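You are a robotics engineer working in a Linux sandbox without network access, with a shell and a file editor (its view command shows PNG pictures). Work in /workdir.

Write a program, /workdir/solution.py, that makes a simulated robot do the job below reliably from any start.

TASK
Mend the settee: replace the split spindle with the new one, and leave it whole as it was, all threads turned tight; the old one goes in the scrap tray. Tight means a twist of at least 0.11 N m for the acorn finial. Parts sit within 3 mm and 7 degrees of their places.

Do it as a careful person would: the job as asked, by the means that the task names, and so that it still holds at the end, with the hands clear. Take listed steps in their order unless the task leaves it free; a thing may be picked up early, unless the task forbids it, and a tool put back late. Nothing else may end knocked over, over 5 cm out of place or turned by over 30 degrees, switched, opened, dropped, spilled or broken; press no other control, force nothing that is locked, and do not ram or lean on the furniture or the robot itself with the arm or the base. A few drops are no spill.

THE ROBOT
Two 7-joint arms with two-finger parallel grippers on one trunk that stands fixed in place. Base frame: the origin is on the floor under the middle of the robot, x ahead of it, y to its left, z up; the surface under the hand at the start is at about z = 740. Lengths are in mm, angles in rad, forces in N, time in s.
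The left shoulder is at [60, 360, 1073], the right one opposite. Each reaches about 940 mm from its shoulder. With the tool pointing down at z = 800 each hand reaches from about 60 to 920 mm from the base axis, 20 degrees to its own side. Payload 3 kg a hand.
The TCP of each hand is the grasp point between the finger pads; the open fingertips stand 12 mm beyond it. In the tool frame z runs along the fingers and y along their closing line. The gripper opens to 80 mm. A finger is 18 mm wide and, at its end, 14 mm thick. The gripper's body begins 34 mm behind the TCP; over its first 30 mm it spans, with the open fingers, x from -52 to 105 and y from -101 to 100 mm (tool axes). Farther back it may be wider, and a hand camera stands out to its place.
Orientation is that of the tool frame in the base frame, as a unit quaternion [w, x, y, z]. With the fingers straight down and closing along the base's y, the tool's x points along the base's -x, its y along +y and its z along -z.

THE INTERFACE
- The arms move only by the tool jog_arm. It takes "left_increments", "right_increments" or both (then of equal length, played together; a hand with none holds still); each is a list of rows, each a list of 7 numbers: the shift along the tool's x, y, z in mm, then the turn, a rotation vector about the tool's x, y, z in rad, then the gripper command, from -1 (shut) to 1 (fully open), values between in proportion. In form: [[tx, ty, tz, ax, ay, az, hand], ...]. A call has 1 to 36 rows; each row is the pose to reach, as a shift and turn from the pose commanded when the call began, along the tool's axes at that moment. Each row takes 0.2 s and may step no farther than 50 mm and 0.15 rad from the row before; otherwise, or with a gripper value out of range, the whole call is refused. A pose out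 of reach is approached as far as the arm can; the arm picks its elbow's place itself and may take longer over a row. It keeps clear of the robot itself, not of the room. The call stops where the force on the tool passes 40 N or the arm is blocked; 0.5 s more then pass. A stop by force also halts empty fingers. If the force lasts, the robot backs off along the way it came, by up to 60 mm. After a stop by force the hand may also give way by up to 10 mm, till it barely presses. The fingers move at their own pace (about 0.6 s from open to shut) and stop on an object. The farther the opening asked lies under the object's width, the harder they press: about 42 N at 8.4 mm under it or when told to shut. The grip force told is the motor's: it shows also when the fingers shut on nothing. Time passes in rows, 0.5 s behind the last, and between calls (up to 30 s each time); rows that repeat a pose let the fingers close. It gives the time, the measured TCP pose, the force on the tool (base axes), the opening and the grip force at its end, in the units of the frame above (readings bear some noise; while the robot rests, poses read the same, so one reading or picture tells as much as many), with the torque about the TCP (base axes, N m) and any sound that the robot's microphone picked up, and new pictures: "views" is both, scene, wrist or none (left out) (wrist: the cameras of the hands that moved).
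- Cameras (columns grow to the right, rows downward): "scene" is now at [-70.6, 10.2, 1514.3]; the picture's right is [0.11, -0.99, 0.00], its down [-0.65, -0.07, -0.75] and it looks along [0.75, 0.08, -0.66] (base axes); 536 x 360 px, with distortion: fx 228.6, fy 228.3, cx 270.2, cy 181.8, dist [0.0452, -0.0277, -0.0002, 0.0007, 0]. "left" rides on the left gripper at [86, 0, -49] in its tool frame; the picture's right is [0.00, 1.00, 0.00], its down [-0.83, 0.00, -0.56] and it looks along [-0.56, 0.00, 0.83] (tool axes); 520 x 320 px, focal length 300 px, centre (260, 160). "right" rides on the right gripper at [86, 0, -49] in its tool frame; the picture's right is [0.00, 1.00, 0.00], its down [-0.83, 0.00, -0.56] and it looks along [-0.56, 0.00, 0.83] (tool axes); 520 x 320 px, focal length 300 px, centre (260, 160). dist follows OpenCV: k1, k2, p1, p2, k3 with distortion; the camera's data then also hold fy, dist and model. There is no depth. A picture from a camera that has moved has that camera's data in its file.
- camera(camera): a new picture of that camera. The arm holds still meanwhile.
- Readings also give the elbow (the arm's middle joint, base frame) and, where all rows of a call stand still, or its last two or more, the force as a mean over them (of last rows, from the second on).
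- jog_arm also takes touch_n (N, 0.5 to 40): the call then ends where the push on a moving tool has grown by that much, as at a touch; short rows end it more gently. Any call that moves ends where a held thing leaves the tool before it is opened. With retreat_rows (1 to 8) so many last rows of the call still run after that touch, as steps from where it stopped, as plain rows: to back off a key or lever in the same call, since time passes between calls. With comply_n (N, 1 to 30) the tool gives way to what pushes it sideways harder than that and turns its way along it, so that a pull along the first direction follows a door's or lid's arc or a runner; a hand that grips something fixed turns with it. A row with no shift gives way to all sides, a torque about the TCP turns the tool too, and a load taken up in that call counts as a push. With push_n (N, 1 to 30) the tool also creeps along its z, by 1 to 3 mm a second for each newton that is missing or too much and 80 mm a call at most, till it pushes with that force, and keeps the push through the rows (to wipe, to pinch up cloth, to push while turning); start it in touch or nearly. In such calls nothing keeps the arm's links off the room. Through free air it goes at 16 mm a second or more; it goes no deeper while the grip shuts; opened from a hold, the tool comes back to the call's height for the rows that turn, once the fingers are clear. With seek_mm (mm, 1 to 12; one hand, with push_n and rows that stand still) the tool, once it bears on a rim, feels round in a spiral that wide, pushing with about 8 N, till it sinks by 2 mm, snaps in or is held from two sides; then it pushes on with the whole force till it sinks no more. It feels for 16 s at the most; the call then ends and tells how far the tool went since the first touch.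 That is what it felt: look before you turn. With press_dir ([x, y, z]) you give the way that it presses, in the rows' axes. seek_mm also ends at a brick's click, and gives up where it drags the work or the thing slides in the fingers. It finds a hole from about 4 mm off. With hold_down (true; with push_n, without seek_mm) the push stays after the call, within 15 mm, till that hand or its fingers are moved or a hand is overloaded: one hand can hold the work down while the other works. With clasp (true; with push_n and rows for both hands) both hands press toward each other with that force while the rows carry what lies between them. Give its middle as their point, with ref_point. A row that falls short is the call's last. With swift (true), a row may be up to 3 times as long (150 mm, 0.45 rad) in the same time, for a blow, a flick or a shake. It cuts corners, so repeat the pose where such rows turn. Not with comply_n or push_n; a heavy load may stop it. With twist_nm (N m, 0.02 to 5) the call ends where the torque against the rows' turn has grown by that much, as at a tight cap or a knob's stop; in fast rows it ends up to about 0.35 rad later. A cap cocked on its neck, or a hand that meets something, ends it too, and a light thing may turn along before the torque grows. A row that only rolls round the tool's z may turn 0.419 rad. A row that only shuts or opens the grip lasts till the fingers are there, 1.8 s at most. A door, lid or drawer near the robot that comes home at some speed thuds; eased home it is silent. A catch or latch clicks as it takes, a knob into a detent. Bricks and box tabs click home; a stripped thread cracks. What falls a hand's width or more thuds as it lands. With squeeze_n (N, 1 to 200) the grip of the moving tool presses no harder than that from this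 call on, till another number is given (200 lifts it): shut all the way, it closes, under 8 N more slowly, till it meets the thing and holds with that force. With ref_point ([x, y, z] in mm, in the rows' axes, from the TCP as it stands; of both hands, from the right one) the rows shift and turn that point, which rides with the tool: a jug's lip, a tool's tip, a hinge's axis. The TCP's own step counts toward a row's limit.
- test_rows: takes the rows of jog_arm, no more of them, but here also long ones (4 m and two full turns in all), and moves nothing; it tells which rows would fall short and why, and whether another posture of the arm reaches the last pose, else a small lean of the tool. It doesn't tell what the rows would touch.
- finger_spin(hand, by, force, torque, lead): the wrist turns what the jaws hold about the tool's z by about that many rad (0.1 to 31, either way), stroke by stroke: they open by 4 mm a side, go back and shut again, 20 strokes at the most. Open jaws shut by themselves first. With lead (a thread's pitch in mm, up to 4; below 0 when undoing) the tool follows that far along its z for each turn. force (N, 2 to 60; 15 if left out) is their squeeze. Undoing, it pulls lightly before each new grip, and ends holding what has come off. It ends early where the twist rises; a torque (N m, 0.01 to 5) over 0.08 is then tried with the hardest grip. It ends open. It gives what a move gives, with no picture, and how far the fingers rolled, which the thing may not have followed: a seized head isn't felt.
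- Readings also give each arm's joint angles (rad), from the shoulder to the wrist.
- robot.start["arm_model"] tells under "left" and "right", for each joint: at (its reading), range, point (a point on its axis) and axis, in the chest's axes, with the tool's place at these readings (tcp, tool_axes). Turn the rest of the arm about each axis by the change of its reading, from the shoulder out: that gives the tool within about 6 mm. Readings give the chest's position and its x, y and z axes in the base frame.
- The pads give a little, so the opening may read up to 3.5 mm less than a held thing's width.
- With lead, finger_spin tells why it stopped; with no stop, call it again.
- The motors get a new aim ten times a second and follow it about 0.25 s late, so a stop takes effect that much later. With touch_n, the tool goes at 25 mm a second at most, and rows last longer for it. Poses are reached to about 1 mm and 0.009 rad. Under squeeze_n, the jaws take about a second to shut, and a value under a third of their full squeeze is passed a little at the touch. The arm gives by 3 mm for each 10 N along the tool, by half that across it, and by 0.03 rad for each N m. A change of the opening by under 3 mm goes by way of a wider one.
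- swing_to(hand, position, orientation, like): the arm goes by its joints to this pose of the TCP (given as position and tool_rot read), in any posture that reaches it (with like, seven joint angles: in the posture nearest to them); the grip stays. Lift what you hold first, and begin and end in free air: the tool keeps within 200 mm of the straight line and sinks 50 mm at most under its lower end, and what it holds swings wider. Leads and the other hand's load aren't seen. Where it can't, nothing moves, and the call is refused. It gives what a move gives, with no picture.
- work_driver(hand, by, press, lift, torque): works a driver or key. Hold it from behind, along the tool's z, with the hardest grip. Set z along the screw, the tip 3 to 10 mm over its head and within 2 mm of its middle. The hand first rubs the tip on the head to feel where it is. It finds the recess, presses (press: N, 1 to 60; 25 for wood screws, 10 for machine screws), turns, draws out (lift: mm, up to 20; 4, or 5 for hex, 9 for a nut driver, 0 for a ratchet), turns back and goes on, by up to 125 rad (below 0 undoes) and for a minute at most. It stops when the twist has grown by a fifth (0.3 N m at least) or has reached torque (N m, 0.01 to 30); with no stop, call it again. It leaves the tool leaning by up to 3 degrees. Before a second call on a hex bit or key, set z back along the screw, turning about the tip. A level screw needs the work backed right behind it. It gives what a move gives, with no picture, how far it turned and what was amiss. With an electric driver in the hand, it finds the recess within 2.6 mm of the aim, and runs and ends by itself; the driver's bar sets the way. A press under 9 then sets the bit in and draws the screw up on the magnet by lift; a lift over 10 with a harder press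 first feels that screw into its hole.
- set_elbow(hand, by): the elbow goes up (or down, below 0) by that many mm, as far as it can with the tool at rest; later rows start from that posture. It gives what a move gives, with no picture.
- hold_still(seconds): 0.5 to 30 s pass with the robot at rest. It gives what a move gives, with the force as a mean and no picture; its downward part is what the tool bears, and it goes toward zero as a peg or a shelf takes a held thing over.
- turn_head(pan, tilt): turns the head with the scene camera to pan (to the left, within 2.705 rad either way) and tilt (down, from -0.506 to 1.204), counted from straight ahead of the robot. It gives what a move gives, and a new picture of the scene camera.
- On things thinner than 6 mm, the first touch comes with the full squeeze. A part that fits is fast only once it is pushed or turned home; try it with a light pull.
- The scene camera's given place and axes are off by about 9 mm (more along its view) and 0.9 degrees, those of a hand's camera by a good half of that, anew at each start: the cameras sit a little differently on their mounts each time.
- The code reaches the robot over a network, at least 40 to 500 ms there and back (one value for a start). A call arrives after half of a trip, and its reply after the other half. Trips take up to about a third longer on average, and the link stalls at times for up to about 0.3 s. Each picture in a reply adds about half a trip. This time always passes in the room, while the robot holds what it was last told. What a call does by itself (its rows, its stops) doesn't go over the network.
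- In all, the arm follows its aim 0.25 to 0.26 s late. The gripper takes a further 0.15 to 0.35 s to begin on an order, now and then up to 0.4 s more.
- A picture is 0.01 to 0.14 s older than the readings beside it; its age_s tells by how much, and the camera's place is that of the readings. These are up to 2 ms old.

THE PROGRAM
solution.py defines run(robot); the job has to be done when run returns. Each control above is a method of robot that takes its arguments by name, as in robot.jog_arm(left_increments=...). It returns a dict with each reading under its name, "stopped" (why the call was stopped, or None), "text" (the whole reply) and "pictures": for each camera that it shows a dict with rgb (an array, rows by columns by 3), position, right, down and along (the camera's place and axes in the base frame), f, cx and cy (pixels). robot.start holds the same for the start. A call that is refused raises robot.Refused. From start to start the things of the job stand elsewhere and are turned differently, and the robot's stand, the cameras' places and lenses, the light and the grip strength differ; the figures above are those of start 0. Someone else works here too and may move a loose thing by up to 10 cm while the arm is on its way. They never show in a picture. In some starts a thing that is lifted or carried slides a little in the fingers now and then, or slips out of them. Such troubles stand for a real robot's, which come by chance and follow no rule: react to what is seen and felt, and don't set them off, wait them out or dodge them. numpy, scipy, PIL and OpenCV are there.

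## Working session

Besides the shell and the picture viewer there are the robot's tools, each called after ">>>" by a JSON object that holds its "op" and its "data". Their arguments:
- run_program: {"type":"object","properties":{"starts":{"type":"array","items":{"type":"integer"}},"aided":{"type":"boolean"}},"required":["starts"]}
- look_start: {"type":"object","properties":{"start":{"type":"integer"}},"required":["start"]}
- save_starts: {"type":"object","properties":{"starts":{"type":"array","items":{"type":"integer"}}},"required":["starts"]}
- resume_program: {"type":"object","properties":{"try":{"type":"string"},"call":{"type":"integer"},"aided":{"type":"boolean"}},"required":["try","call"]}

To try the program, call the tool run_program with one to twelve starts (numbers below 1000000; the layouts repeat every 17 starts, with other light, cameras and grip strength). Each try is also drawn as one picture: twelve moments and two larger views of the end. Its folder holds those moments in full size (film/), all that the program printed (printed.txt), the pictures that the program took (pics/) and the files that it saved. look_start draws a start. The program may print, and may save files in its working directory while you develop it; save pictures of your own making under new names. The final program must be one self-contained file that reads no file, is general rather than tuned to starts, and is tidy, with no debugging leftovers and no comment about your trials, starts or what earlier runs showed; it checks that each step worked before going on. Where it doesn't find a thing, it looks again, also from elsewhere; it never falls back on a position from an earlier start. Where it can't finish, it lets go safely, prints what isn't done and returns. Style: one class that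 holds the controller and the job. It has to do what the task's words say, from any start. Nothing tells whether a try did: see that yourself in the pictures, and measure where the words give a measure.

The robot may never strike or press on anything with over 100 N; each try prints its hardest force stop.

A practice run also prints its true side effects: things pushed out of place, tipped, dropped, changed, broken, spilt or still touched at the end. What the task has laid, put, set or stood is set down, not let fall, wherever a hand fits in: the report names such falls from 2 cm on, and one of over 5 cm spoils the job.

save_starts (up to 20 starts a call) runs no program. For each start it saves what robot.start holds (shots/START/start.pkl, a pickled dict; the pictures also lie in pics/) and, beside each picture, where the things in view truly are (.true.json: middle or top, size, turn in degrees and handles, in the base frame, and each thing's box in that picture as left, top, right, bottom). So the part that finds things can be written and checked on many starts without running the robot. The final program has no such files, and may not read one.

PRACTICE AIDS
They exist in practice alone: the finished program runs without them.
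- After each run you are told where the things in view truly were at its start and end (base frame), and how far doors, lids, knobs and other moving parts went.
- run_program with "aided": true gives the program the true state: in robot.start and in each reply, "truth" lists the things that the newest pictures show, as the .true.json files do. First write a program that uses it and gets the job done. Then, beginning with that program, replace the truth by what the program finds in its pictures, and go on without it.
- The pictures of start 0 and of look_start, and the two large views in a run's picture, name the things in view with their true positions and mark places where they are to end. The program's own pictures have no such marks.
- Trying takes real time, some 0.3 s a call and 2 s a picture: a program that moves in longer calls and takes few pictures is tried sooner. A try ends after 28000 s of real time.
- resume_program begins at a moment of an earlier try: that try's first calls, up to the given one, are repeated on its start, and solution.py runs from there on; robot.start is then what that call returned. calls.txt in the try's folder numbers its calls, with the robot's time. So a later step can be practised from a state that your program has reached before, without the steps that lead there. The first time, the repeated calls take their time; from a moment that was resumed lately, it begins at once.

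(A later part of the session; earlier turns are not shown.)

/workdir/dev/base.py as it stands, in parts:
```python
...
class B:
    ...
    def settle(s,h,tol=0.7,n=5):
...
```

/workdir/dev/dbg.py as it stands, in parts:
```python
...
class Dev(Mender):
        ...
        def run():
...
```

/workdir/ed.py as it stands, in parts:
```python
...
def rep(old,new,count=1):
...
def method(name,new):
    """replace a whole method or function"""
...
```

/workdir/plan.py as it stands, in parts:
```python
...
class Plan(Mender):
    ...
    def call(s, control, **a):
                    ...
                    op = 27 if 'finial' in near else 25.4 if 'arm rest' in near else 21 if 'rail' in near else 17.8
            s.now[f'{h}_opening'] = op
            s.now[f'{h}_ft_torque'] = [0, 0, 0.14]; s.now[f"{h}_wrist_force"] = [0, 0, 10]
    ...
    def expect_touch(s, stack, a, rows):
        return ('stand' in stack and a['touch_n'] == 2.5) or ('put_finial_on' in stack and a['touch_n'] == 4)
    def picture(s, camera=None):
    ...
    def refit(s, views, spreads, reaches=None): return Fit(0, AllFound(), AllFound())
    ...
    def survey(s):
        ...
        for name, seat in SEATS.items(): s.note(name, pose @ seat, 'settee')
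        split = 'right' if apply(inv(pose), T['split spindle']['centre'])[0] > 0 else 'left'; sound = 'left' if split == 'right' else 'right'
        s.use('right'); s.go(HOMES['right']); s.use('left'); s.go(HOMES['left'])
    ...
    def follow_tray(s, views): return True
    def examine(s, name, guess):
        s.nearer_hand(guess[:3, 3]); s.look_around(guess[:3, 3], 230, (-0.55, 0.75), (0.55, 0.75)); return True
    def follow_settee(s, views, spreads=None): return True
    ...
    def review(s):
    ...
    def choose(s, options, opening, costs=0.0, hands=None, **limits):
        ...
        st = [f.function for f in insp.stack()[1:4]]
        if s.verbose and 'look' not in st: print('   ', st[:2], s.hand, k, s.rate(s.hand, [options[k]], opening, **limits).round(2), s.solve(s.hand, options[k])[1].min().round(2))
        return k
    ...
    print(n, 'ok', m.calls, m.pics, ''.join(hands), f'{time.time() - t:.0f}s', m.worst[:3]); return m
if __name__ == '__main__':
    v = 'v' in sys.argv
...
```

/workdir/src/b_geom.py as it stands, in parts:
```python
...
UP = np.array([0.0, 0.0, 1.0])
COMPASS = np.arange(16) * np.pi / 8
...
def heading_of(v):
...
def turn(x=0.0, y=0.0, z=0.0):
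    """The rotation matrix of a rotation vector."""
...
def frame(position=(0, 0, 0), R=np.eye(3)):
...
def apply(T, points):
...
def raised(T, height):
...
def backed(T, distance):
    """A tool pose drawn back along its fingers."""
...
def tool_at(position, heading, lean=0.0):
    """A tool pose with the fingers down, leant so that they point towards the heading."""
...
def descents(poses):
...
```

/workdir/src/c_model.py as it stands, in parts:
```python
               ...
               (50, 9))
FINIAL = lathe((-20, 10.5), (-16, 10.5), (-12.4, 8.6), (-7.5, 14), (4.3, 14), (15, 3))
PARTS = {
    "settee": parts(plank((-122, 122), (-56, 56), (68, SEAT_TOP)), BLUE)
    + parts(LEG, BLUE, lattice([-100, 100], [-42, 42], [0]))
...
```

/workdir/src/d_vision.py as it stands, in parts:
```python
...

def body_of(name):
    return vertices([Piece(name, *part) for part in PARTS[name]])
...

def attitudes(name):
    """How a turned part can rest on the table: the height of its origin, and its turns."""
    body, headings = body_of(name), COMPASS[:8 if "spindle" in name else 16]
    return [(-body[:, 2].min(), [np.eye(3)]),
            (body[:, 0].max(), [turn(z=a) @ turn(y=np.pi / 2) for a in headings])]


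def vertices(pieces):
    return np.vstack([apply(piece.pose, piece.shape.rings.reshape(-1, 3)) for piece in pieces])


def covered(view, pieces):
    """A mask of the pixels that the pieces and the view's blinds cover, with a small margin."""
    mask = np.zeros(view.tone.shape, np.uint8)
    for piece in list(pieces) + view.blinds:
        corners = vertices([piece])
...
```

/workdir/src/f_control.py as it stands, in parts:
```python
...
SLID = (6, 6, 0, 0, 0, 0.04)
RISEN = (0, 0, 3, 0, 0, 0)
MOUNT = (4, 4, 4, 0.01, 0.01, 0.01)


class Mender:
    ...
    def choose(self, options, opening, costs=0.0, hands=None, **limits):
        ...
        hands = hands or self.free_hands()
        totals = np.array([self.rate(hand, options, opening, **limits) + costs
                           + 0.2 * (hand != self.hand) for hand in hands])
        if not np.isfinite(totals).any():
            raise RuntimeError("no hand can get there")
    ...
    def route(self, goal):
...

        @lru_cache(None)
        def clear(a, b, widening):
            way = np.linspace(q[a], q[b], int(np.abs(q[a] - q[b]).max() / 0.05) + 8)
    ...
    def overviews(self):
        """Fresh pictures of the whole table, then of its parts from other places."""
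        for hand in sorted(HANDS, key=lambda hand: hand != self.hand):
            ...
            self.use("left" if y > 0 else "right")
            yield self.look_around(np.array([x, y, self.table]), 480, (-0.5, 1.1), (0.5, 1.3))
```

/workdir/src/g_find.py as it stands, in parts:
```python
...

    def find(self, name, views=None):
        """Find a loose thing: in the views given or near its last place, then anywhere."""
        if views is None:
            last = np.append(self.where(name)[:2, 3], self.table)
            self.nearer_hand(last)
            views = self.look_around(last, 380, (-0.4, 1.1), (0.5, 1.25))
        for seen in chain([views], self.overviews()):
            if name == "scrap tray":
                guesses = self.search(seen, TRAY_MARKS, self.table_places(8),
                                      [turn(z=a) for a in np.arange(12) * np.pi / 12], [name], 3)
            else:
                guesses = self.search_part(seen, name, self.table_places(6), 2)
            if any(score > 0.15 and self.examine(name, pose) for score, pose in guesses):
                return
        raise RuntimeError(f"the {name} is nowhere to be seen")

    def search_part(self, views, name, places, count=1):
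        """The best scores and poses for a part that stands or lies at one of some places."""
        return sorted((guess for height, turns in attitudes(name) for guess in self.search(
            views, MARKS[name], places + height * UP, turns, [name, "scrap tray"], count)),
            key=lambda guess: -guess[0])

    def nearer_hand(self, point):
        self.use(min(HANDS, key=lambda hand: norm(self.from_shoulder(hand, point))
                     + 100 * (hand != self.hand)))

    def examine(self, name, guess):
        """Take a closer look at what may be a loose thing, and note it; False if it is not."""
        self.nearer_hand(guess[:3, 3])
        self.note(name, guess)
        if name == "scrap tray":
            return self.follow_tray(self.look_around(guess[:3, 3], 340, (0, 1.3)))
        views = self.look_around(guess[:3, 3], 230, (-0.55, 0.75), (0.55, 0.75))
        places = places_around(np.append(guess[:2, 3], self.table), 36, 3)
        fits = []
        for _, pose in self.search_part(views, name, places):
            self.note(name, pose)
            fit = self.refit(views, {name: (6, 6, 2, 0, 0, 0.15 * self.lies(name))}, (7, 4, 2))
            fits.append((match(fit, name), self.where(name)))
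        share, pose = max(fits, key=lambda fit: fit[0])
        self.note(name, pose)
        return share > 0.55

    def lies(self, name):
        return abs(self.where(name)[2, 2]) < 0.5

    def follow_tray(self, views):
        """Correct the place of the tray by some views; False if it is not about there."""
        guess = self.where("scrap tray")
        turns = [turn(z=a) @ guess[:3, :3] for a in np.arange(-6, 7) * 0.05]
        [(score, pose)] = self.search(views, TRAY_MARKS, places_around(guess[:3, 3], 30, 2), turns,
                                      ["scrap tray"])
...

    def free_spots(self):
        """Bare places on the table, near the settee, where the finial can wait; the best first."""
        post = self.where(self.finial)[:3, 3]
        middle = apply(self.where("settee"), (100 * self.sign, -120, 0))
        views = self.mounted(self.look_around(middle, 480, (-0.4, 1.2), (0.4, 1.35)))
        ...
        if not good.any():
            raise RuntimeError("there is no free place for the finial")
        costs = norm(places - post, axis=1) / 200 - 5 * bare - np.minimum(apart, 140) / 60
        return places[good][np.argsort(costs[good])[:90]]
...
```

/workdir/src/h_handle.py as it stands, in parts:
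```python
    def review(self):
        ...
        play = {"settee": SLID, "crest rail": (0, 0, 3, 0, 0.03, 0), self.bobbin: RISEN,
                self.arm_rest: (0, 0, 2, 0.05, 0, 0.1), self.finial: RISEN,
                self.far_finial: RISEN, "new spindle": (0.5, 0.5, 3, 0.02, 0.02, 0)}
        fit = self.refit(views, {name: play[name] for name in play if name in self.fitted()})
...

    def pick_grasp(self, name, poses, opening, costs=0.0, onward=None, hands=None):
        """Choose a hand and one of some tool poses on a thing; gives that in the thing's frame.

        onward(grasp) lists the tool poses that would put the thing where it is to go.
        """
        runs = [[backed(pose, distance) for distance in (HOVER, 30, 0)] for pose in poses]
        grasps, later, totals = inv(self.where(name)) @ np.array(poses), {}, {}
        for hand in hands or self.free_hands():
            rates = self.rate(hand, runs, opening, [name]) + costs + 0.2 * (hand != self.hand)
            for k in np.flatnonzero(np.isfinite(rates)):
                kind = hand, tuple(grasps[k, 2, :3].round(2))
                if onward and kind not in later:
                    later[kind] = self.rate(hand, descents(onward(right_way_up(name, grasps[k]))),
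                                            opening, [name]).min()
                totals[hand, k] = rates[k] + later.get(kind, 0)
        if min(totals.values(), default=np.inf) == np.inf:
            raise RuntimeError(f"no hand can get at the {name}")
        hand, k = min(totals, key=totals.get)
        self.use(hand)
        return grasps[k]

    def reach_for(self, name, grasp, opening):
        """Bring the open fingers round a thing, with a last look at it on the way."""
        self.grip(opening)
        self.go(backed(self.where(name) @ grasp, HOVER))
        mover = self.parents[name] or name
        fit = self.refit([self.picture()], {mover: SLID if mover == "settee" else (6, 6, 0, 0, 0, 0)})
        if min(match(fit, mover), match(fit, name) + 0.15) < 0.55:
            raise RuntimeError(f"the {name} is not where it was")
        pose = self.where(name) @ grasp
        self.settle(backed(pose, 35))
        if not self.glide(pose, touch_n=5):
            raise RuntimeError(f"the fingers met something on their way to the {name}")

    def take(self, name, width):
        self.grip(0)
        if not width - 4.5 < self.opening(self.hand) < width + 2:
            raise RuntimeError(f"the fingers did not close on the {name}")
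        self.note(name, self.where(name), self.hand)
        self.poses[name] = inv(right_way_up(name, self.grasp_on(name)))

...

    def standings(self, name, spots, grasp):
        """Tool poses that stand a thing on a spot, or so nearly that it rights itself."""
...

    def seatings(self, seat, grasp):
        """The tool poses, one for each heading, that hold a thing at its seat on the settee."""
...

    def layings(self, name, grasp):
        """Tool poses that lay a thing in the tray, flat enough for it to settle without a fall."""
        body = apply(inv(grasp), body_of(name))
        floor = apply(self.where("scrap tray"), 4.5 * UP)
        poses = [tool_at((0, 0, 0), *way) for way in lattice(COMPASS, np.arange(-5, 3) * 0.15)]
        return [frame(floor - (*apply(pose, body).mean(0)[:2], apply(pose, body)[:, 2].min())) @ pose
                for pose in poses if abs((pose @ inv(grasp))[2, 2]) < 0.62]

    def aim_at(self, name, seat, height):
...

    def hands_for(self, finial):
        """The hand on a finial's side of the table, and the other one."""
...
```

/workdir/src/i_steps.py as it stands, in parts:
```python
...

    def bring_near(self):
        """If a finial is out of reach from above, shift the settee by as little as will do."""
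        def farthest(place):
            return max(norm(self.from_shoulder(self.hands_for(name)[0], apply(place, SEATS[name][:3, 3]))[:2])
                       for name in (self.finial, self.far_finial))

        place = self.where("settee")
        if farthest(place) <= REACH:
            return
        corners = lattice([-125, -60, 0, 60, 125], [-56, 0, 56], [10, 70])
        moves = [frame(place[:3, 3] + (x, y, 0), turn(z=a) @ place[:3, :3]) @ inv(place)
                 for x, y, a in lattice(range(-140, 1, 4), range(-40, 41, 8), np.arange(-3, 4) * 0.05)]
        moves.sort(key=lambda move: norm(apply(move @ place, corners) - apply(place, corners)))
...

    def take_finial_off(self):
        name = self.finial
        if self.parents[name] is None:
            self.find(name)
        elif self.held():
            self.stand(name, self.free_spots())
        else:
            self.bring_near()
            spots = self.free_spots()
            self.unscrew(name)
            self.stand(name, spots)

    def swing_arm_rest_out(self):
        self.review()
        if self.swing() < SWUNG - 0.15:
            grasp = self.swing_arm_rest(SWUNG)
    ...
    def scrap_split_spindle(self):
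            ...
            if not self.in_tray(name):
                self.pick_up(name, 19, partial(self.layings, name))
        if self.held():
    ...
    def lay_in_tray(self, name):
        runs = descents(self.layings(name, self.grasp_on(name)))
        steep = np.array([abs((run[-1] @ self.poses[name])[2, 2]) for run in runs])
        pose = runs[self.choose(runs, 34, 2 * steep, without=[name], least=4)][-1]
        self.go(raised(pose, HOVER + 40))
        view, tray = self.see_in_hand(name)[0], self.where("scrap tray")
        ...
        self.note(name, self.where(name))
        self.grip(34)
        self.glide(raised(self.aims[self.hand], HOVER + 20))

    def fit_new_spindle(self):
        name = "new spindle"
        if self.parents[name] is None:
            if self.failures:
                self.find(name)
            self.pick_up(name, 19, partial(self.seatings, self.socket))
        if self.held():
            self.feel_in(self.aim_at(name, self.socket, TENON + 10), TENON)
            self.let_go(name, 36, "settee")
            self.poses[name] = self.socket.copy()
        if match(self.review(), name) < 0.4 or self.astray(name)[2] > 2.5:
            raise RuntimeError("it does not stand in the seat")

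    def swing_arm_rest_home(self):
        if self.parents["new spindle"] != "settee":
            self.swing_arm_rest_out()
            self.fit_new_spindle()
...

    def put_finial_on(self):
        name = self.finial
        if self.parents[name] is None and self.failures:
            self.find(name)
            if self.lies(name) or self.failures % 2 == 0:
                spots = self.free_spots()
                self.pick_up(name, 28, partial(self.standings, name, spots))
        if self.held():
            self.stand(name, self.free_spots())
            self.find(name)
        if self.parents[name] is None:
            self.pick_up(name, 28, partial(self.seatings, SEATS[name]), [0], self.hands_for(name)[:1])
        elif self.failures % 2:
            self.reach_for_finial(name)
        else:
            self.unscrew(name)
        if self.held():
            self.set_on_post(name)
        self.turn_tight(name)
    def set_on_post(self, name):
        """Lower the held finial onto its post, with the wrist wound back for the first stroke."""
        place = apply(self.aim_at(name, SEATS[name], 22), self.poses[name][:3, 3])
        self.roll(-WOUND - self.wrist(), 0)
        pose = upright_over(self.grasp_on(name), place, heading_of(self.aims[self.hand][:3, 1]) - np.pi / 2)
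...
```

```bash
cd /workdir && cat > p1.py <<'EOF'
from ed import *
rep('''FINIAL = lathe((-20, 10.5), (-16, 10.5), (-12.4, 8.6), (-7.5, 14), (4.3, 14), (15, 3))
''','''FINIAL = lathe((-20, 10.5), (-16, 10.5), (-12.4, 8.6), (-7.5, 14), (4.3, 14), (15, 3))
FINIAL_TILTS = (0, np.pi / 2, 2.36)     # it can rest on its foot, its belly or its cone
''')
method('attitudes','''
def attitudes(name):
    """How a turned part can rest on a level surface: the height of its origin, and its turn."""
    tilts, headings = (FINIAL_TILTS, COMPASS) if "finial" in name else ((0, np.pi / 2), COMPASS[:8])
    turns = [np.eye(3)] + [turn(z=a) @ turn(y=tilt) for tilt, a in product(tilts[1:], headings)]
    return [(-(body_of(name) @ R[2]).min(), R) for R in turns]


def touchdowns(name, grasp, ways):
    """Tool poses, one for each (heading, lean), in which a held part touches down on the origin."""
    poses = [tool_at((0, 0, 0), *way) for way in ways]
    bodies = [apply(pose @ inv(grasp), body_of(name)) for pose in poses]
    return np.array([frame(-np.append(body.mean(0)[:2], body[:, 2].min())) @ pose
                     for pose, body in zip(poses, bodies)])
''')
rep('''def body_of(name):''','''@lru_cache(None)
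def body_of(name):''')
rep('''RISEN = (0, 0, 3, 0, 0, 0)
''','''RISEN = (0, 0, 3, 0, 0, 0)
HINGED = (0.5, 0.5, 2, 0.05, 0.02, 0.1)
''')
method('rate','''
    def rate(self, hand, options, opening, costs, without=(), clutter=0, least=1.5):
        """The costs of options, each a run of tool poses; infinite where the hand can't follow."""
        options = np.array(options)
        count, length = options.shape[:2]
        q, ease = self.solve(hand, options)
        ease = ease.reshape(count, length).min(1)
        smooth = (np.abs(np.diff(q.reshape(count, length, 7), axis=1)) < 1.3).all((1, 2))
        able = (ease > 0.12) & smooth
        effort = np.full(count, np.inf)
        if able.any():
            gap = self.room(hand, q[np.repeat(able, length)], hand_balls(opening),
                            self.obstacles(hand, without, clutter))[1].reshape(able.sum(), -1)
            tight = (np.clip(1 - gap / (least + 20), 0, 1) ** 3).sum(1) / length
            strain = np.clip(1 - ease[able] / 0.6, 0, 1) ** 2
            effort[able] = np.where(gap.min(1) > least, tight + 3 * strain, np.inf)
        across = np.maximum(SIDES[hand] * options[:, -1, 1, 3] - 100, 0) / 150
        return (costs + effort + across + 0.2 * (hand != self.hand)
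                + 0.4 * self.failures * self.chance.random(count))
''')
rep('''        totals = np.array([self.rate(hand, options, opening, **limits) + costs
                           + 0.2 * (hand != self.hand) for hand in hands])
''','''        totals = np.array([self.rate(hand, options, opening, costs, **limits) for hand in hands])
''')
rep('''            yield self.look_around(np.array([x, y, self.table]), 480, (-0.5, 1.1), (0.5, 1.3))
''','''            yield self.look_around(np.array([x, y, self.table]), 480, (-0.5, 1.1), (0.5, 1.3))
        if self.parents:
            yield [self.look_at_settee((0, 0, 15), 330, aside, 0.35) for aside in (-0.6, 0.6, 1.3)]
''')
rep('''"""Fresh pictures of the whole table, then of its parts from other places."""''','''"""Fresh pictures of the whole table, of its parts from other places, and under the settee."""''')
method('find','''
    def find(self, name, views=None):
        """Find a loose thing: in the views given or near its last place, then anywhere."""
        if views is None:
            last = np.append(self.where(name)[:2, 3], self.table)
            self.nearer_hand(last)
            views = self.look_around(last, 380, (-0.4, 1.1), (0.5, 1.25))
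        tried = []
        for seen in chain([views], self.overviews()):
            for score, guess in self.guesses(seen, name):
                if score > 0.2 and all(norm(guess[:3, 3] - place) > 30 for place in tried):
                    if self.examine(name, guess):
                        return
                    tried.append(guess[:3, 3])
        raise RuntimeError(f"the {name} is nowhere to be seen")

    def guesses(self, views, name):
        """Scores and poses for a loose thing: the likeliest on the table, then one on the seat."""
        if name == "scrap tray":
            return self.search(views, TRAY_MARKS, self.table_places(8),
                               [turn(z=a) for a in np.arange(12) * np.pi / 12], [name], 3)
        seat = apply(self.where("settee"), lattice(range(-114, 115, 6), range(-48, 49, 6), [SEAT_TOP]))
        on_table = self.search_part(views, name, self.table_places(6), 3)
        return ([guess for guess in on_table if guess[0] > on_table[0][0] - 0.35]
                + self.search_part(views, name, seat)[:1])
''')
method('search_part','''
    def search_part(self, views, name, places, count=1):
        """Scores and poses, the best first, for a part that rests on one of some places."""
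        support = "settee" if places[0, 2] > self.table + 50 else "scrap tray"
        return sorted((guess for height, R in attitudes(name) for guess in self.search(
            views, MARKS[name], places + height * UP, [R], [name, support], count)),
            key=lambda guess: -guess[0])
''')
method('examine','''
    def examine(self, name, guess):
        """Take a closer look at what may be a loose thing, and note it; False if it is not."""
        self.nearer_hand(guess[:3, 3])
        self.note(name, guess)
        if name == "scrap tray":
            return self.follow_tray(self.look_around(guess[:3, 3], 340, (0, 1.3)))
        views = self.look_around(guess[:3, 3], 230, (-0.55, 0.75), (0, 1.35), (0.55, 0.75))
        guesses = self.search_part(views, name, places_around(self.foot_of(name), 36, 3))
        share, best = 0, guess
        for score, pose in guesses:
            if share > 0.75 or score < max(guesses[0][0] - 0.15, 0.25):
                break
            self.note(name, pose)
            play = 0.12 * self.lies(name)
            found = match(self.refit(views, {name: (6, 6, 2, play, play, play)}, (7, 4, 2)), name)
            if found > share:
                share, best = found, self.where(name)
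        self.note(name, best)
        return share > 0.55

    def foot_of(self, name):
        """The point under a thing's origin, level with its lowest part."""
        return np.append(self.where(name)[:2, 3], vertices(self.pieces([name]))[:, 2].min())
''')
rep("return abs(self.where(name)[2, 2]) < 0.5","return abs(self.where(name)[2, 2]) < 0.9")
rep('''    def free_spots(self):
        """Bare places on the table, near the settee, where the finial can wait; the best first."""
        post = self.where(self.finial)[:3, 3]
''','''    def free_spots(self, name):
        """Bare places on the table, near the settee, where a part can wait; the best first."""
''')
rep('raise RuntimeError("there is no free place for the finial")','raise RuntimeError(f"there is no free place for the {name}")')
rep("costs = norm(places - post, axis=1) / 200 - 5 * bare - np.minimum(apart, 140) / 60",
    "costs = (norm(places - self.where(name)[:3, 3], axis=1) / 200\n                 - 5 * bare - np.minimum(apart, 140) / 60)")
rep('''self.arm_rest: (0, 0, 2, 0.05, 0, 0.1), self.finial: RISEN,
                self.far_finial: RISEN, "new spindle"''','''self.arm_rest: HINGED, self.finial: RISEN, self.far_finial: RISEN,
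                "new spindle"''')
method('pick_grasp','''
    def pick_grasp(self, name, poses, opening, costs=0.0, onward=None, hands=None):
        """Choose a hand and one of some tool poses on a thing; gives that in its frame, or None.

        onward(grasp) gives the tool poses that would put it where it is to go, and their costs.
        """
        runs = [[backed(pose, distance) for distance in (HOVER, 30, 0)] for pose in poses]
        grasps, later, totals = inv(self.where(name)) @ np.array(poses), {}, {}
        for hand in hands or self.free_hands():
            rates = self.rate(hand, runs, opening, costs, [name])
            for k in np.flatnonzero(np.isfinite(rates)):
                kind = hand, tuple(grasps[k, 2, :3].round(2))
                if onward and kind not in later:
                    goals, fees = onward(right_way_up(name, grasps[k]))
                    later[kind] = self.rate(hand, descents(goals), opening, fees, [name], least=3).min()
                totals[hand, k] = rates[k] + later.get(kind, 0)
        if min(totals.values(), default=np.inf) == np.inf:
            return None
        hand, k = min(totals, key=totals.get)
        self.use(hand)
        return grasps[k]
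''')
method('reach_for','''
    def reach_for(self, name, grasp, opening):
        """Bring the open fingers round a thing, with a last look at it on the way."""
        if grasp is None:
            raise RuntimeError(f"no hand can get at the {name}")
        self.grip(opening)
        self.go(backed(self.where(name) @ grasp, HOVER))
        mover = self.parents[name] or name
        spreads = {mover: SLID} if mover == "settee" or self.lies(name) else {name: (6, 6, 0, 0, 0, 0)}
        if name == self.arm_rest:
            spreads[name] = HINGED
        fit = self.refit([self.picture()], spreads)
        if match(fit, mover) < 0.55 or fit.found[name] < 0.35 * fit.expected[name] - 2:
            raise RuntimeError(f"the {name} is not where it was")
        pose = self.where(name) @ grasp
        self.settle(backed(pose, 35))
        if not self.glide(pose, touch_n=5):
            raise RuntimeError(f"the fingers met something on their way to the {name}")
''')
method('pick_up','''
    def pick_up(self, name, onward, leans=(0.3, 0.45, 0.6, 0.15), hands=None, aside=0.0):
        """Lift a loose part, in a grasp that suits what comes next; False if there is none.

        A lying part is taken across its axis, or with the hand turned aside from that.
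        """
        place = self.where(name)
        if self.lies(name):
            point, leans = self.foot_of(name) + 17.5 * UP, (-0.85, -0.7, -0.4, 0, 0.25, 0.45)
            headings = heading_of(place[:3, 2]) + aside + np.array([0, np.pi])
        else:
            point, headings = apply(place, 6 * UP * ("spindle" in name)), COMPASS
        poses = [tool_at(point, *way) for way in lattice(headings, leans)]
        costs = np.tile(0.15 * np.arange(len(leans)), len(headings))
        width = np.ptp(vertices(self.pieces([name])) @ poses[0][:3, 1])
        opening = min(width + 18, 80)
        grasp = self.pick_grasp(name, poses, opening, costs, onward, hands)
        if grasp is not None:
            self.reach_for(name, grasp, opening)
            self.take(name, width)
            self.carry(raised(self.aims[self.hand], HOVER + 20))
        return grasp is not None

    def fetch(self, name, onward, **options):
        """Pick up a loose part; as long as it rests badly for what comes next, move it first."""
        for _ in range(4):
            if self.pick_up(name, onward, **options):
                return
            self.move_aside(name)
        raise RuntimeError(f"there is no good grasp on the {name}")

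    def move_aside(self, name):
        """Take a loose part to a free spot; if it can't be got at, move the settee off it."""
        spots, place = self.free_spots(name), self.where(name)[:3, 3]
        onward = partial(self.restings, name, spots[::4])
        if self.pick_up(name, onward) or self.pick_up(name, onward, aside=np.pi / 2):
            return self.set_down(name, spots)
        if self.foot_of(name)[2] > self.table + 50 or gaps(place, 0, self.pieces(["settee"])) > 90:
            raise RuntimeError(f"no hand can get at the {name}")
        self.shift_settee(lambda settee: norm(np.maximum(
            np.abs(apply(inv(settee), place)[:2]) - (122, 56), 0)) > 85, name)
        self.find(name)
''')
method('standings','''
    def restings(self, name, spots, grasp):
        """Tool poses, and costs, that set a part on a spot: upright, or else pointing at the robot."""
        leans = np.arange(-17, 10) * 0.05
        rests = np.array(FINIAL_TILTS if "finial" in name else [np.pi / 2])
        tilts = np.arccos(np.clip([tool_at(UP, 0, lean)[2, :3] @ grasp[2, :3] for lean in leans], -1, 1))
        off = np.abs(tilts[:, None] - rests)
        costs = (3 * rests + off + 20 * (off > 0.33)).min(1)
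        poses = touchdowns(name, grasp, lattice(COMPASS[::2], [leans[costs.argmin()]]))
        costs = costs.min() + poses[:, 0, :3] @ grasp[2, :3] + 0.024 * np.arange(len(spots))[:, None]
        return [frame(spot) @ pose for spot in spots for pose in poses], costs.ravel()
''')
method('stand','''
    def set_down(self, name, spots):
        """Set the held part on one of some spots of the table, and see how it has come to rest."""
        poses, costs = self.restings(name, spots, self.grasp_on(name))
        opening = min(self.opening(self.hand) + 19, 80)
        pose = poses[self.choose(descents(poses), opening, costs, without=[name], least=3)]
        self.go(raised(pose, HOVER))
        if not self.carry(raised(pose, 12), touch_n=3):
            raise RuntimeError("something is in the way on the table")
        if self.carry(raised(pose, -8), step=2, touch_n=2.5):
            raise RuntimeError("the table was not felt")
        self.let_go(name, opening)
        if not self.examine(name, self.where(name)):
            self.find(name)
''')
method('seatings','''
    def seatings(self, name, grasp):
        """Tool poses, and costs, that hold a part at its seat; a finial has to be in line."""
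        place = apply(self.where("settee"), SEATS.get(name, self.socket)[:3, 3])
        asides = np.arange(28) * np.pi / 14
        askew = "finial" in name and grasp[2, 2] > -0.99
        return ([upright_over(grasp, place, self.facing() + aside) for aside in asides],
                np.inf if askew else 0.3 * (1 - np.cos(asides)))
''')
method('layings','''
    def layings(self, name, grasp):
        """Tool poses, and costs, that lay a part in the tray, flat enough to settle without a fall."""
        poses = touchdowns(name, grasp, lattice(COMPASS, np.arange(-5, 3) * 0.15))
        steep = np.abs(poses[:, 2, :3] @ grasp[2, :3])
        return (frame(apply(self.where("scrap tray"), 4.5 * UP)) @ poses,
                np.where(steep < 0.62, 2 * steep, np.inf))
''')
method('aim_at','''
    def aim_at(self, name, height):
        """Hold a part upright over its seat on the settee, by sight; gives the pose that seats it."""
        def seating():
            return self.seatings(name, self.grasp_on(name))[0][number]

        poses, costs = self.seatings(name, self.grasp_on(name))
        number = self.choose(descents(poses), self.opening(self.hand) + 18, costs, without=[name])
        self.go(raised(seating(), HOVER))
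        for up in (HOVER, height):
            self.settle(raised(seating(), up))
            _, fit = self.see_in_hand(name, {"settee": SLID})
            if match(fit, "settee", "crest rail") < 0.55:
                raise RuntimeError("the settee is not where it was")
        return seating()
''')
rep('''    def hands_for(self, finial):''','''    def shift_settee(self, suits, over=None):
        """Move the settee to the nearest free place that suits; it may pass over one thing."""
        place = self.where("settee")
        corners = lattice([-125, -60, 0, 60, 125], [-56, 0, 56], [10, 70])
        goals = [frame(place[:3, 3] + (x, y, 0), turn(z=a) @ place[:3, :3])
                 for x, y, a in lattice(range(-160, 1, 4), range(-160, 161, 8), np.arange(-3, 4) * 0.05)]
        goals.sort(key=lambda goal: norm(apply(goal, corners) - apply(place, corners)))
        around = self.others([*self.fitted(), over])
        for goal in goals:
            if suits(goal) and gaps(apply(goal, corners), 0, around).min() > 15:
                return self.move_settee(goal @ inv(place))
        raise RuntimeError("there is no room to move the settee")

    def hands_for(self, finial):''')
method('bring_near','''
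    def bring_near(self):
        """If a finial is out of reach from above, shift the settee by as little as will do."""
        def farthest(place):
            return max(norm(self.from_shoulder(self.hands_for(name)[0], apply(place, SEATS[name][:3, 3]))[:2])
                       for name in (self.finial, self.far_finial))

        if farthest(self.where("settee")) > REACH:
            self.shift_settee(lambda place: farthest(place) < REACH - 15)
        if farthest(self.where("settee")) > REACH:
            raise RuntimeError("a finial is still out of reach")
''')
method('take_finial_off','''
    def take_finial_off(self):
        name = self.finial
        if self.parents[name] is None:
            self.find(name)
            if self.foot_of(name)[2] > self.table + 50 or self.in_tray(name):
                self.move_aside(name)
        elif self.held():
            self.set_down(name, self.free_spots(name))
        else:
            self.bring_near()
            spots = self.free_spots(name)
            self.unscrew(name)
            self.set_down(name, spots)
''')
rep("self.pick_up(name, 19, partial(self.layings, name))","self.fetch(name, partial(self.layings, name))")
rep('''        runs = descents(self.layings(name, self.grasp_on(name)))
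        steep = np.array([abs((run[-1] @ self.poses[name])[2, 2]) for run in runs])
        pose = runs[self.choose(runs, 34, 2 * steep, without=[name], least=4)][-1]
''','''        poses, costs = self.layings(name, self.grasp_on(name))
        opening = min(self.opening(self.hand) + 16, 80)
        pose = poses[self.choose(descents(poses), opening, costs, without=[name], least=3)]
''')
rep('''        self.grip(34)
''','''        self.grip(opening)
''')
method('fit_new_spindle','''
    def fit_new_spindle(self):
        name = "new spindle"
        if self.held() and self.failures > 2:
            self.set_down(name, self.free_spots(name))
        elif self.parents[name] is None and self.failures:
            self.find(name)
        if self.parents[name] is None:
            self.fetch(name, partial(self.seatings, name))
        if self.held():
            self.feel_in(self.aim_at(name, TENON + 10), TENON)
            self.let_go(name, 36, "settee")
            self.poses[name] = self.socket.copy()
        if match(self.review(), name) < 0.4 or self.astray(name)[2] > 2.5:
            raise RuntimeError("it does not stand in the seat")
''')
method('put_finial_on','''
    def put_finial_on(self):
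        name = self.finial
        if self.held():
            self.set_down(name, self.free_spots(name))
        elif self.parents[name] is None and self.failures:
            self.find(name)
        if self.parents[name] is None:
            self.bring_near()
            self.fetch(name, partial(self.seatings, name), leans=[0], hands=self.hands_for(name)[:1])
        elif self.failures % 2:
            self.reach_for_finial(name)
        else:
            self.unscrew(name)
        if self.held():
            self.set_on_post(name)
        self.turn_tight(name)
''')
rep('''        place = apply(self.aim_at(name, SEATS[name], 22), self.poses[name][:3, 3])
''','''        place = apply(self.aim_at(name, 22), self.poses[name][:3, 3])
        if abs(self.poses[name][0, 3]) > 4 or abs(self.poses[name][0, 2]) > 0.07:
            raise RuntimeError("it sits askew in the fingers")
''')
rep("            self.stand(name, self.free_spots())\n        self.go(HOMES","            self.set_down(name, self.free_spots(name))\n        self.go(HOMES")
EOF
python3 p1.py && grep -n "stand(\|standings\|free_spots()\|self.rate(" src/*.py; sed -i "s/('stand' in stack and/('set_down' in stack and/; s/s.rate(s.hand, \[options\[k\]\], opening, \*\*limits)/s.rate(s.hand, [options[k]], opening, 0.0, **limits)/; s/(-0.55, 0.75), (0.55, 0.75)); return True/(-0.55, 0.75), (0, 1.35), (0.55, 0.75)); return True/" plan.py; time (seq 0 16 | xargs -P 2 -n 1 python3 plan.py)
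```

```text
src/f_control.py:143:        totals = np.array([self.rate(hand, options, opening, costs, **limits) for hand in hands])
src/h_handle.py:32:            rates = self.rate(hand, runs, opening, costs, [name])
src/h_handle.py:37:                    later[kind] = self.rate(hand, descents(goals), opening, fees, [name], least=3).min()
1 FAIL screw the near finial on RuntimeError('no hand can get at the right finial') ['put_finial_on', 'fetch', 'move_aside']
0 FAIL screw the near finial on RuntimeError('no hand can get at the right finial') ['put_finial_on', 'fetch', 'move_aside']
3 FAIL screw the near finial on RuntimeError('no hand can get at the right finial') ['put_finial_on', 'fetch', 'move_aside']
2 FAIL screw the near finial on RuntimeError('no hand can get at the right finial') ['put_finial_on', 'fetch', 'move_aside']
4 FAIL screw the near finial on RuntimeError('no hand can get at the right finial') ['put_finial_on', 'fetch', 'move_aside']
5 FAIL screw the near finial on RuntimeError('no hand can get at the right finial') ['put_finial_on', 'fetch', 'move_aside']
6 FAIL screw the near finial on RuntimeError('no hand can get at the right finial') ['put_finial_on', 'fetch', 'move_aside']
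7 FAIL screw the near finial on RuntimeError('no hand can get at the right finial') ['put_finial_on', 'fetch', 'move_aside']
8 FAIL screw the near finial on RuntimeError('no hand can get at the right finial') ['put_finial_on', 'fetch', 'move_aside']
9 FAIL screw the near finial on RuntimeError('no hand can get at the right finial') ['put_finial_on', 'fetch', 'move_aside']
10 FAIL screw the near finial on RuntimeError('no hand can get at the right finial') ['put_finial_on', 'fetch', 'move_aside']
11 FAIL screw the near finial on RuntimeError('no hand can get at the right finial') ['put_finial_on', 'fetch', 'move_aside']
12 FAIL screw the near finial on RuntimeError('no hand can get at the right finial') ['put_finial_on', 'fetch', 'move_aside']
13 FAIL screw the near finial on RuntimeError('no hand can get at the right finial') ['put_finial_on', 'fetch', 'move_aside']
14 FAIL screw the near finial on RuntimeError('no hand can get at the right finial') ['put_finial_on', 'fetch', 'move_aside']
15 FAIL screw the near finial on RuntimeError('no hand can get at the right finial') ['put_finial_on', 'fetch', 'move_aside']
16 FAIL screw the near finial on RuntimeError('no hand can get at the right finial') ['put_finial_on', 'fetch', 'move_aside']
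real	1m41.511s
user	3m15.186s
sys	0m2.071s
```

```bash
cd /workdir && python3 - <<'EOF'
s=open('plan.py').read()
s=s.replace("(0, 1.35), (0.55, 0.75)); return True","(0, 1.35), (0.55, 0.75))\n        if 'finial' in name: s.note(name, raised(guess, 740 - s.foot_of(name)[2]))\n        return True")
open('plan.py','w').write(s)
EOF
time (seq 0 16 | xargs -P 2 -n 1 python3 plan.py | cut -c1-220)
```

```text
1 ok 197 44 llrrrrrlrlll 15s [('l', 165, 0.45, 63), ('r', -14, 0.45, 63), ('r', -14, 0.45, 63)]
0 ok 213 50 llrrrlrrrlll 17s [('l', 180, 0.45, 64), ('r', -14, 0.45, 63), ('r', -14, 0.45, 63)]
2 ok 192 44 llrrrrrrrlll 12s [('l', -165, 0.3, 54), ('r', 14, 0.45, 63), ('r', 14, 0.45, 63)]
3 ok 196 44 llrlrlllrlll 13s [('l', -165, 0.45, 63), ('r', -14, 0.45, 63), ('r', -14, 0.45, 63)]
4 ok 193 44 llrrrlrrrlll 14s [('l', -165, 0.45, 63), ('r', -14, 0.45, 63), ('r', -14, 0.45, 63)]
5 ok 197 44 llrrrlrrrlll 12s [('l', 179, 0.45, 64), ('r', 0, 0.45, 64), ('r', 0, 0.45, 64)]
6 ok 203 47 llrrrlrrrlll 9s [('l', -180, 0.45, 64), ('r', 0, 0.45, 64), ('r', 0, 0.45, 64)]
7 ok 195 44 llrrrlllrlll 9s [('l', -165, 0.45, 63), ('r', 0, 0.45, 64), ('r', 0, 0.45, 64)]
8 ok 194 44 llrrrlrrrlll 8s [('l', 180, 0.45, 64), ('r', 0, 0.45, 64), ('r', 0, 0.45, 64)]
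9 ok 194 44 llrrrlrrrlll 10s [('l', 180, 0.45, 64), ('r', 0, 0.45, 64), ('r', 0, 0.45, 64)]
10 ok 212 50 llrrrrrrrlrr 9s [('l', 180, 0.45, 64), ('r', 0, 0.45, 64), ('r', 0, 0.45, 64)]
11 ok 199 44 llllrlllrlll 12s [('l', -165, 0.45, 63), ('r', 0, 0.45, 64), ('r', 0, 0.45, 64)]
12 ok 216 50 llrrrlllrlll 12s [('l', -165, 0.45, 63), ('r', 14, 0.45, 63), ('r', 14, 0.45, 63)]
13 ok 197 44 lllrrlrrrlll 13s [('l', -180, 0.45, 64), ('r', 0, 0.45, 64), ('r', 0, 0.45, 64)]
14 ok 196 44 llllrllrrlll 9s [('l', -165, 0.45, 63), ('r', 0, 0.45, 64), ('r', 0, 0.45, 64)]
15 ok 187 44 llrrrrrrrlll 9s [('l', -179, 0.45, 64), ('r', 14, 0.45, 63), ('r', 14, 0.45, 63)]
16 ok 190 44 llrrrlrrrlll 9s [('l', -180, 0.45, 64), ('r', 0, 0.15, 46), ('r', 0, 0.15, 46)]
real	1m42.961s
user	3m18.883s
sys	0m1.774s
```

```bash
cd /workdir && cat > plan2.py <<'EOF'
from plan import *
class P2(Plan):
    def examine(s, name, guess):
        s.nearer_hand(guess[:3, 3]); s.look_around(guess[:3, 3], 230, (-0.55, 0.75), (0, 1.35), (0.55, 0.75))
        t = np.arccos(np.clip(guess[2, 2], -1, 1)); rests = FINIAL_TILTS if 'finial' in name else [np.pi / 2]
        r = min(rests, key=lambda r: abs(r - t)); level = 824 if s.foot_of(name)[2] > 790 else 740
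        s.note(name, frame(guess[:3, 3], turn(z=heading_of(guess[:3, 2])) @ turn(y=r)))
        s.note(name, raised(s.where(name), level - s.foot_of(name)[2])); s.trace.append(f'{np.degrees(t):.0f}')
        return True
    def find(s, name, views=None): s.examine(name, s.where(name))
    def shift_settee(s, *a):
        p = s.where('settee'); super().shift_settee(*a); s.trace.append(f"shift{(s.where('settee') - p)[:2, 3].round()}")
    def take(s, name, width):
        s.grips[s.hand] = -1; s.now[s.hand + '_opening'] = width - 1
        s.note(name, s.where(name), s.hand); s.poses[name] = inv(right_way_up(name, s.grasp_on(name))); s.trace.append(f'take{width:.0f}{s.hand[0]}'); s.w = width
    def call(s, control, **a):
        r = super().call(control, **a)
        if s.held() and s.grips[s.hand] == -1: s.now[s.hand + '_opening'] = s.w - 1
        return r
def trial(seed):
    rng = np.random.default_rng(seed); n = seed % 17
    m = P2(n); m.trace = []; m.survey(); m.w = 22; m.bring_near(); m.trace = []
    name = [m.finial, 'new spindle', 'split spindle'][seed % 3]
    m.poses[m.arm_rest] = inv(m.where('settee')) @ m.arm_rest_at(SWUNG, 0)
    if name != 'split spindle': m.note('split spindle', m.where('scrap tray') @ frame((0, 0, 13), turn(y=np.pi / 2)))
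    while True:
        seat = rng.random() < 0.12
        loc = np.array([rng.uniform(-90, 100), rng.uniform(-40, 20), 84]) if seat else np.array([rng.normal(100, 110), rng.normal(-60, 110), 0])
        p = apply(m.where('settee'), loc); t = rng.choice(FINIAL_TILTS) if 'finial' in name else np.pi / 2
        m.note(name, frame(p, turn(z=rng.uniform(0, 7)) @ turn(y=t))); m.note(name, raised(m.where(name), p[2] - m.foot_of(name)[2]))
        b = balls_of(m.pieces([name]))
        if gaps(b[:, :3], b[:, 3] - 0.5, m.others([name]) + m.sheet).min() > 0 and p[0] > 330 and p[1] > -420: break
    t0 = time.time()
    try:
        m.find(name)
        if name == m.finial: m.fetch(name, partial(m.seatings, name), leans=[0], hands=m.hands_for(name)[:1]); m.aim_at(name, 22)
        elif name == 'new spindle': m.fetch(name, partial(m.seatings, name)); m.aim_at(name, 22); m.trace.append(f'lean{np.arctan2(-m.grasp_on(name)[2, 0], -m.grasp_on(name)[2, 2]):.2f}')
        else: m.fetch(name, partial(m.layings, name)); m.lay_in_tray(name)
        res = 'ok'
    except RuntimeError as e: res = 'FAIL ' + str(e) + str([f.name for f in traceback.extract_tb(e.__traceback__)][1:])
    print(seed, name, 'local', loc.round(), 'base', p[:2].round(), 'tray', int(gaps(p + 10 * UP, 0, m.pieces(['scrap tray']))), m.trace, res, f'{time.time() - t0:.0f}s', flush=True)
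if __name__ == '__main__':
    for a in sys.argv[1:]: trial(int(a))
EOF
time (seq 0 59 | xargs -P 2 -n 5 python3 plan2.py | sed "s/'//g; s/  */ /g" | cut -c1-230)
```

```text
0 right finial local [243. 44. 0.] base [ 789. -134.] tray 48 [0, take28r] ok 1s
5 split spindle local [-46. -87. 0.] base [492. 44.] tray 203 [90, take68l, 90, take19r] ok 6s
1 new spindle local [190. -24. 0.] base [727. -90.] tray 86 [90, shift[-4. 16.], 90] FAIL no hand can get at the new spindle[fetch, move_aside] 3s
2 split spindle local [ 42. -105. 0.] base [554. 155.] tray 239 [90, take68r, 90, take19l] ok 8s
6 right finial local [132. 1. 0.] base [ 614. -210.] tray 39 [135, shift[-0. 80.], 135, take35r, 109, take28l, 16, take28r, 0] FAIL there is no good grasp on the right finial[fetch] 11s
7 new spindle local [133. -90. 0.] base [501. -91.] tray 127 [90, take68l, 90, take19l, lean-1.32] ok 4s
3 right finial local [-122. -86. 0.] base [340. 154.] tray 346 [90, shift[ -0. -72.], 90, take28r, 90, take28r, 90, take28l, 16] FAIL there is no good grasp on the right finial[fetch] 9s
8 split spindle local [ -47. -210. 0.] base [451. 14.] tray 217 [90, take19r] ok 3s
4 new spindle local [ 81. 123. 0.] base [600. -75.] tray 25 [90, shift[-12. 0.], 90] FAIL no hand can get at the new spindle[fetch, move_aside] 3s
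10 new spindle local [ -22. -144. 0.] base [542. -22.] tray 40 [90, take19r, lean-1.57] ok 1s
11 split spindle local [250. 75. 0.] base [ 597. -290.] tray 21 [90] FAIL no hand can get at the split spindle[fetch, move_aside] 1s
9 right finial local [ 127. -242. 0.] base [ 390. -220.] tray 200 [135, take28l, 89, take28l, 16, take28r] ok 8s
12 right finial local [215. 22. 0.] base [ 605. -189.] tray 18 [0, take28r, 0, take28r] ok 3s
13 new spindle local [-239. 45. 0.] base [574. 195.] tray 429 [90, take19l, lean-1.57] ok 1s
15 right finial local [158. 29. 0.] base [ 708. -151.] tray 137 [0, take28r, 0, take28r] ok 3s
14 split spindle local [ -8. -233. 0.] base [357. 17.] tray 414 [90, take19r] ok 3s
20 split spindle local [232. 94. 0.] base [ 481. -217.] tray 142 [90, take19r] ok 1s
16 new spindle local [169. 54. 0.] base [696. -96.] tray 138 [90, shift[-24. 24.], 90, take19r, lean-1.12] ok 5s
17 split spindle local [ 137. -119. 0.] base [597. -98.] tray 43 [90, shift[-0. 8.], 90, take19r] ok 3s
21 right finial local [164. 10. 0.] base [ 487. -158.] tray 135 [90, shift[ 0. 48.], 90, take28r, 90, take28l, 16, take28l, 0] FAIL there is no good grasp on the right finial[fetch] 8s
22 new spindle local [ -32. -203. 0.] base [380. 11.] tray 255 [90, take19l, lean-1.12] ok 1s
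23 split spindle local [191. -27. 0.] base [ 568. -256.] tray 59 [90, shift[ 0. 16.], 90] FAIL no hand can get at the split spindle[fetch, move_aside] 2s
18 right finial local [-24. 14. 0.] base [645. 112.] tray 197 [90, shift[-128. -40.], 90, take28l, 16, take28l, 0, take28r, 0] FAIL there is no good grasp on the right finial[fetch] 10s
19 new spindle local [209. -14. 0.] base [510. -30.] tray 62 [90] FAIL no hand can get at the new spindle[fetch, move_aside] 1s
24 right finial local [ 138. -188. 0.] base [406. -64.] tray 222 [0, take28l, 0, take28r] ok 4s
25 new spindle local [ 99. -118. 0.] base [ 534. -137.] tray 48 [90, take19l, lean-1.32] ok 1s
26 split spindle local [-232. 67. 0.] base [639. 183.] tray 417 [90, take19l, 90, take19r] ok 8s
30 right finial local [ 182. -167. 0.] base [ 400. -243.] tray 140 [90, take28r, 16, take28r, 0, take28r] ok 8s
31 new spindle local [128. 26. 0.] base [ 505. -235.] tray 188 [90, shift[ 0. 88.], 90, take19r, lean-1.12] ok 5s
32 split spindle local [183. -63. 0.] base [ 613. -153.] tray 62 [90, shift[-0. 24.], 90, take19r] ok 3s
27 right finial local [185. 46. 0.] base [ 682. -266.] tray 163 [90, take35r, 90, take28l, 16, take28r] ok 10s
28 new spindle local [114. -85. 0.] base [ 496. -106.] tray 90 [90, take19l, lean0.72] ok 2s
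33 right finial local [ -18. -135. 0.] base [ 430. -121.] tray 129 [0, take28r, 0, take28r, 0, take28r] ok 6s
29 split spindle local [ 6. -9. 84.] base [674. 11.] tray 198 [90] FAIL no hand can get at the split spindle[fetch, move_aside] 1s
35 split spindle local [185. 67. 0.] base [800. -38.] tray 167 [] FAIL no hand can get there[find, examine, look_around, look, choose, choose] 0s
34 new spindle local [ 76. -25. 84.] base [660. -6.] tray 104 [90, take68r, 90, take19l, lean-1.32] ok 5s
40 new spindle local [ -18. -143. 0.] base [528. -21.] tray 246 [90, take19l, lean0.72] ok 1s
41 split spindle local [129. -61. 0.] base [529. -98.] tray 100 [90, take68l, 90, take19r] ok 7s
36 right finial local [ 68. -89. 0.] base [549. 125.] tray 209 [135, shift[ -8. -88.], 135, take28l, 135, take28r, 89, take28l, 16] FAIL there is no good grasp on the right finial[fetch] 18s
42 right finial local [-14. 23. 0.] base [681. -31.] tray 159 [0, shift[-120. -0.], 0, take28r, 0, take28r] ok 5s
43 new spindle local [ 175. -124. 0.] base [ 513. -249.] tray 76 [90, take19r, lean0.87] ok 1s
37 new spindle local [176. 39. 0.] base [ 432. -155.] tray 171 [90, shift[ 0. 32.], 90, take19r, lean-1.12] ok 3s
38 split spindle local [243. 80. 0.] base [ 557. -237.] tray 141 [90, take19r] ok 2s
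44 split spindle local [111. -24. 0.] base [ 630. -178.] tray 74 [90, shift[ -0. 104.], 90, take19l] ok 4s
39 right finial local [132. -40. 0.] base [ 570. -123.] tray 23 [0, shift[ 0. 72.], 0, take28r, 0] FAIL there is no free way for the arm[fetch, move_aside, pick_up, reach_for, go, route] 10s
45 right finial local [ 31. -45. 0.] base [564. -43.] tray 141 [135, shift[-160. 88.], 135, take28r, 135, take28l, 89, take28l, 90] FAIL there is no good grasp on the right finial[fetch] 10s
46 new spindle local [234. -90. 0.] base [ 498. -154.] tray 41 [90, take19l, lean-1.57] ok 2s
47 split spindle local [ 12. -141. 0.] base [411. -71.] tray 208 [90, take19r] ok 3s
50 split spindle local [47. 14. 0.] base [576. -49.] tray 116 [90, shift[-112. -56.], 90, take19l, 90, take19l, 90, take19l, 90] FAIL there is no good grasp on the split spindle[fetch] 14s
48 right finial local [248. -39. 0.] base [ 386. -303.] tray 317 [0, take28l, 0, take28l, 0, take28r] ok 10s
49 new spindle local [252. -34. 0.] base [ 624. -227.] tray 124 [90, take19r, lean-1.57] ok 1s
55 new spindle local [-227. -94. 0.] base [383. 233.] tray 377 [90] FAIL there is no free way for the arm[fetch, pick_up, reach_for, go, route] 4s
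56 split spindle local [135. 137. 0.] base [744. -96.] tray 67 [90, take19r] ok 1s
51 right finial local [ 32. -51. 0.] base [620. 25.] tray 112 [0, shift[ -0. 160.], 0, take28l, 0, take28l, 0, take28l, 0] FAIL there is no good grasp on the right finial[fetch] 12s
57 right finial local [ -30. -103. 0.] base [569. -22.] tray 229 [90, shift[ -44. -160.], 90, take28r, 16, take28r] ok 4s
52 new spindle local [127. -67. 0.] base [656. -59.] tray 30 [90, shift[-0. 72.], 90, take68r, 90, take19r, lean-1.32] ok 4s
58 new spindle local [76. 21. 0.] base [624. -73.] tray 87 [90, shift[-100. 48.], 90, take68r, 90, take19l, lean0.87] ok 8s
53 split spindle local [ 47. -20. 84.] base [615. 95.] tray 192 [90, take68l, 90, take19l] ok 7s
59 split spindle local [276. 151. 0.] base [ 795. -328.] tray 155 [90, take19r] ok 2s
54 right finial local [78. 77. 0.] base [480. -62.] tray 112 [135, shift[-52. 16.], 135, take28l, 89, take28r, 90, take28r, 90] FAIL there is no good grasp on the right finial[fetch] 10s
real	2m48.984s
user	5m23.570s
sys	0m2.210s
```

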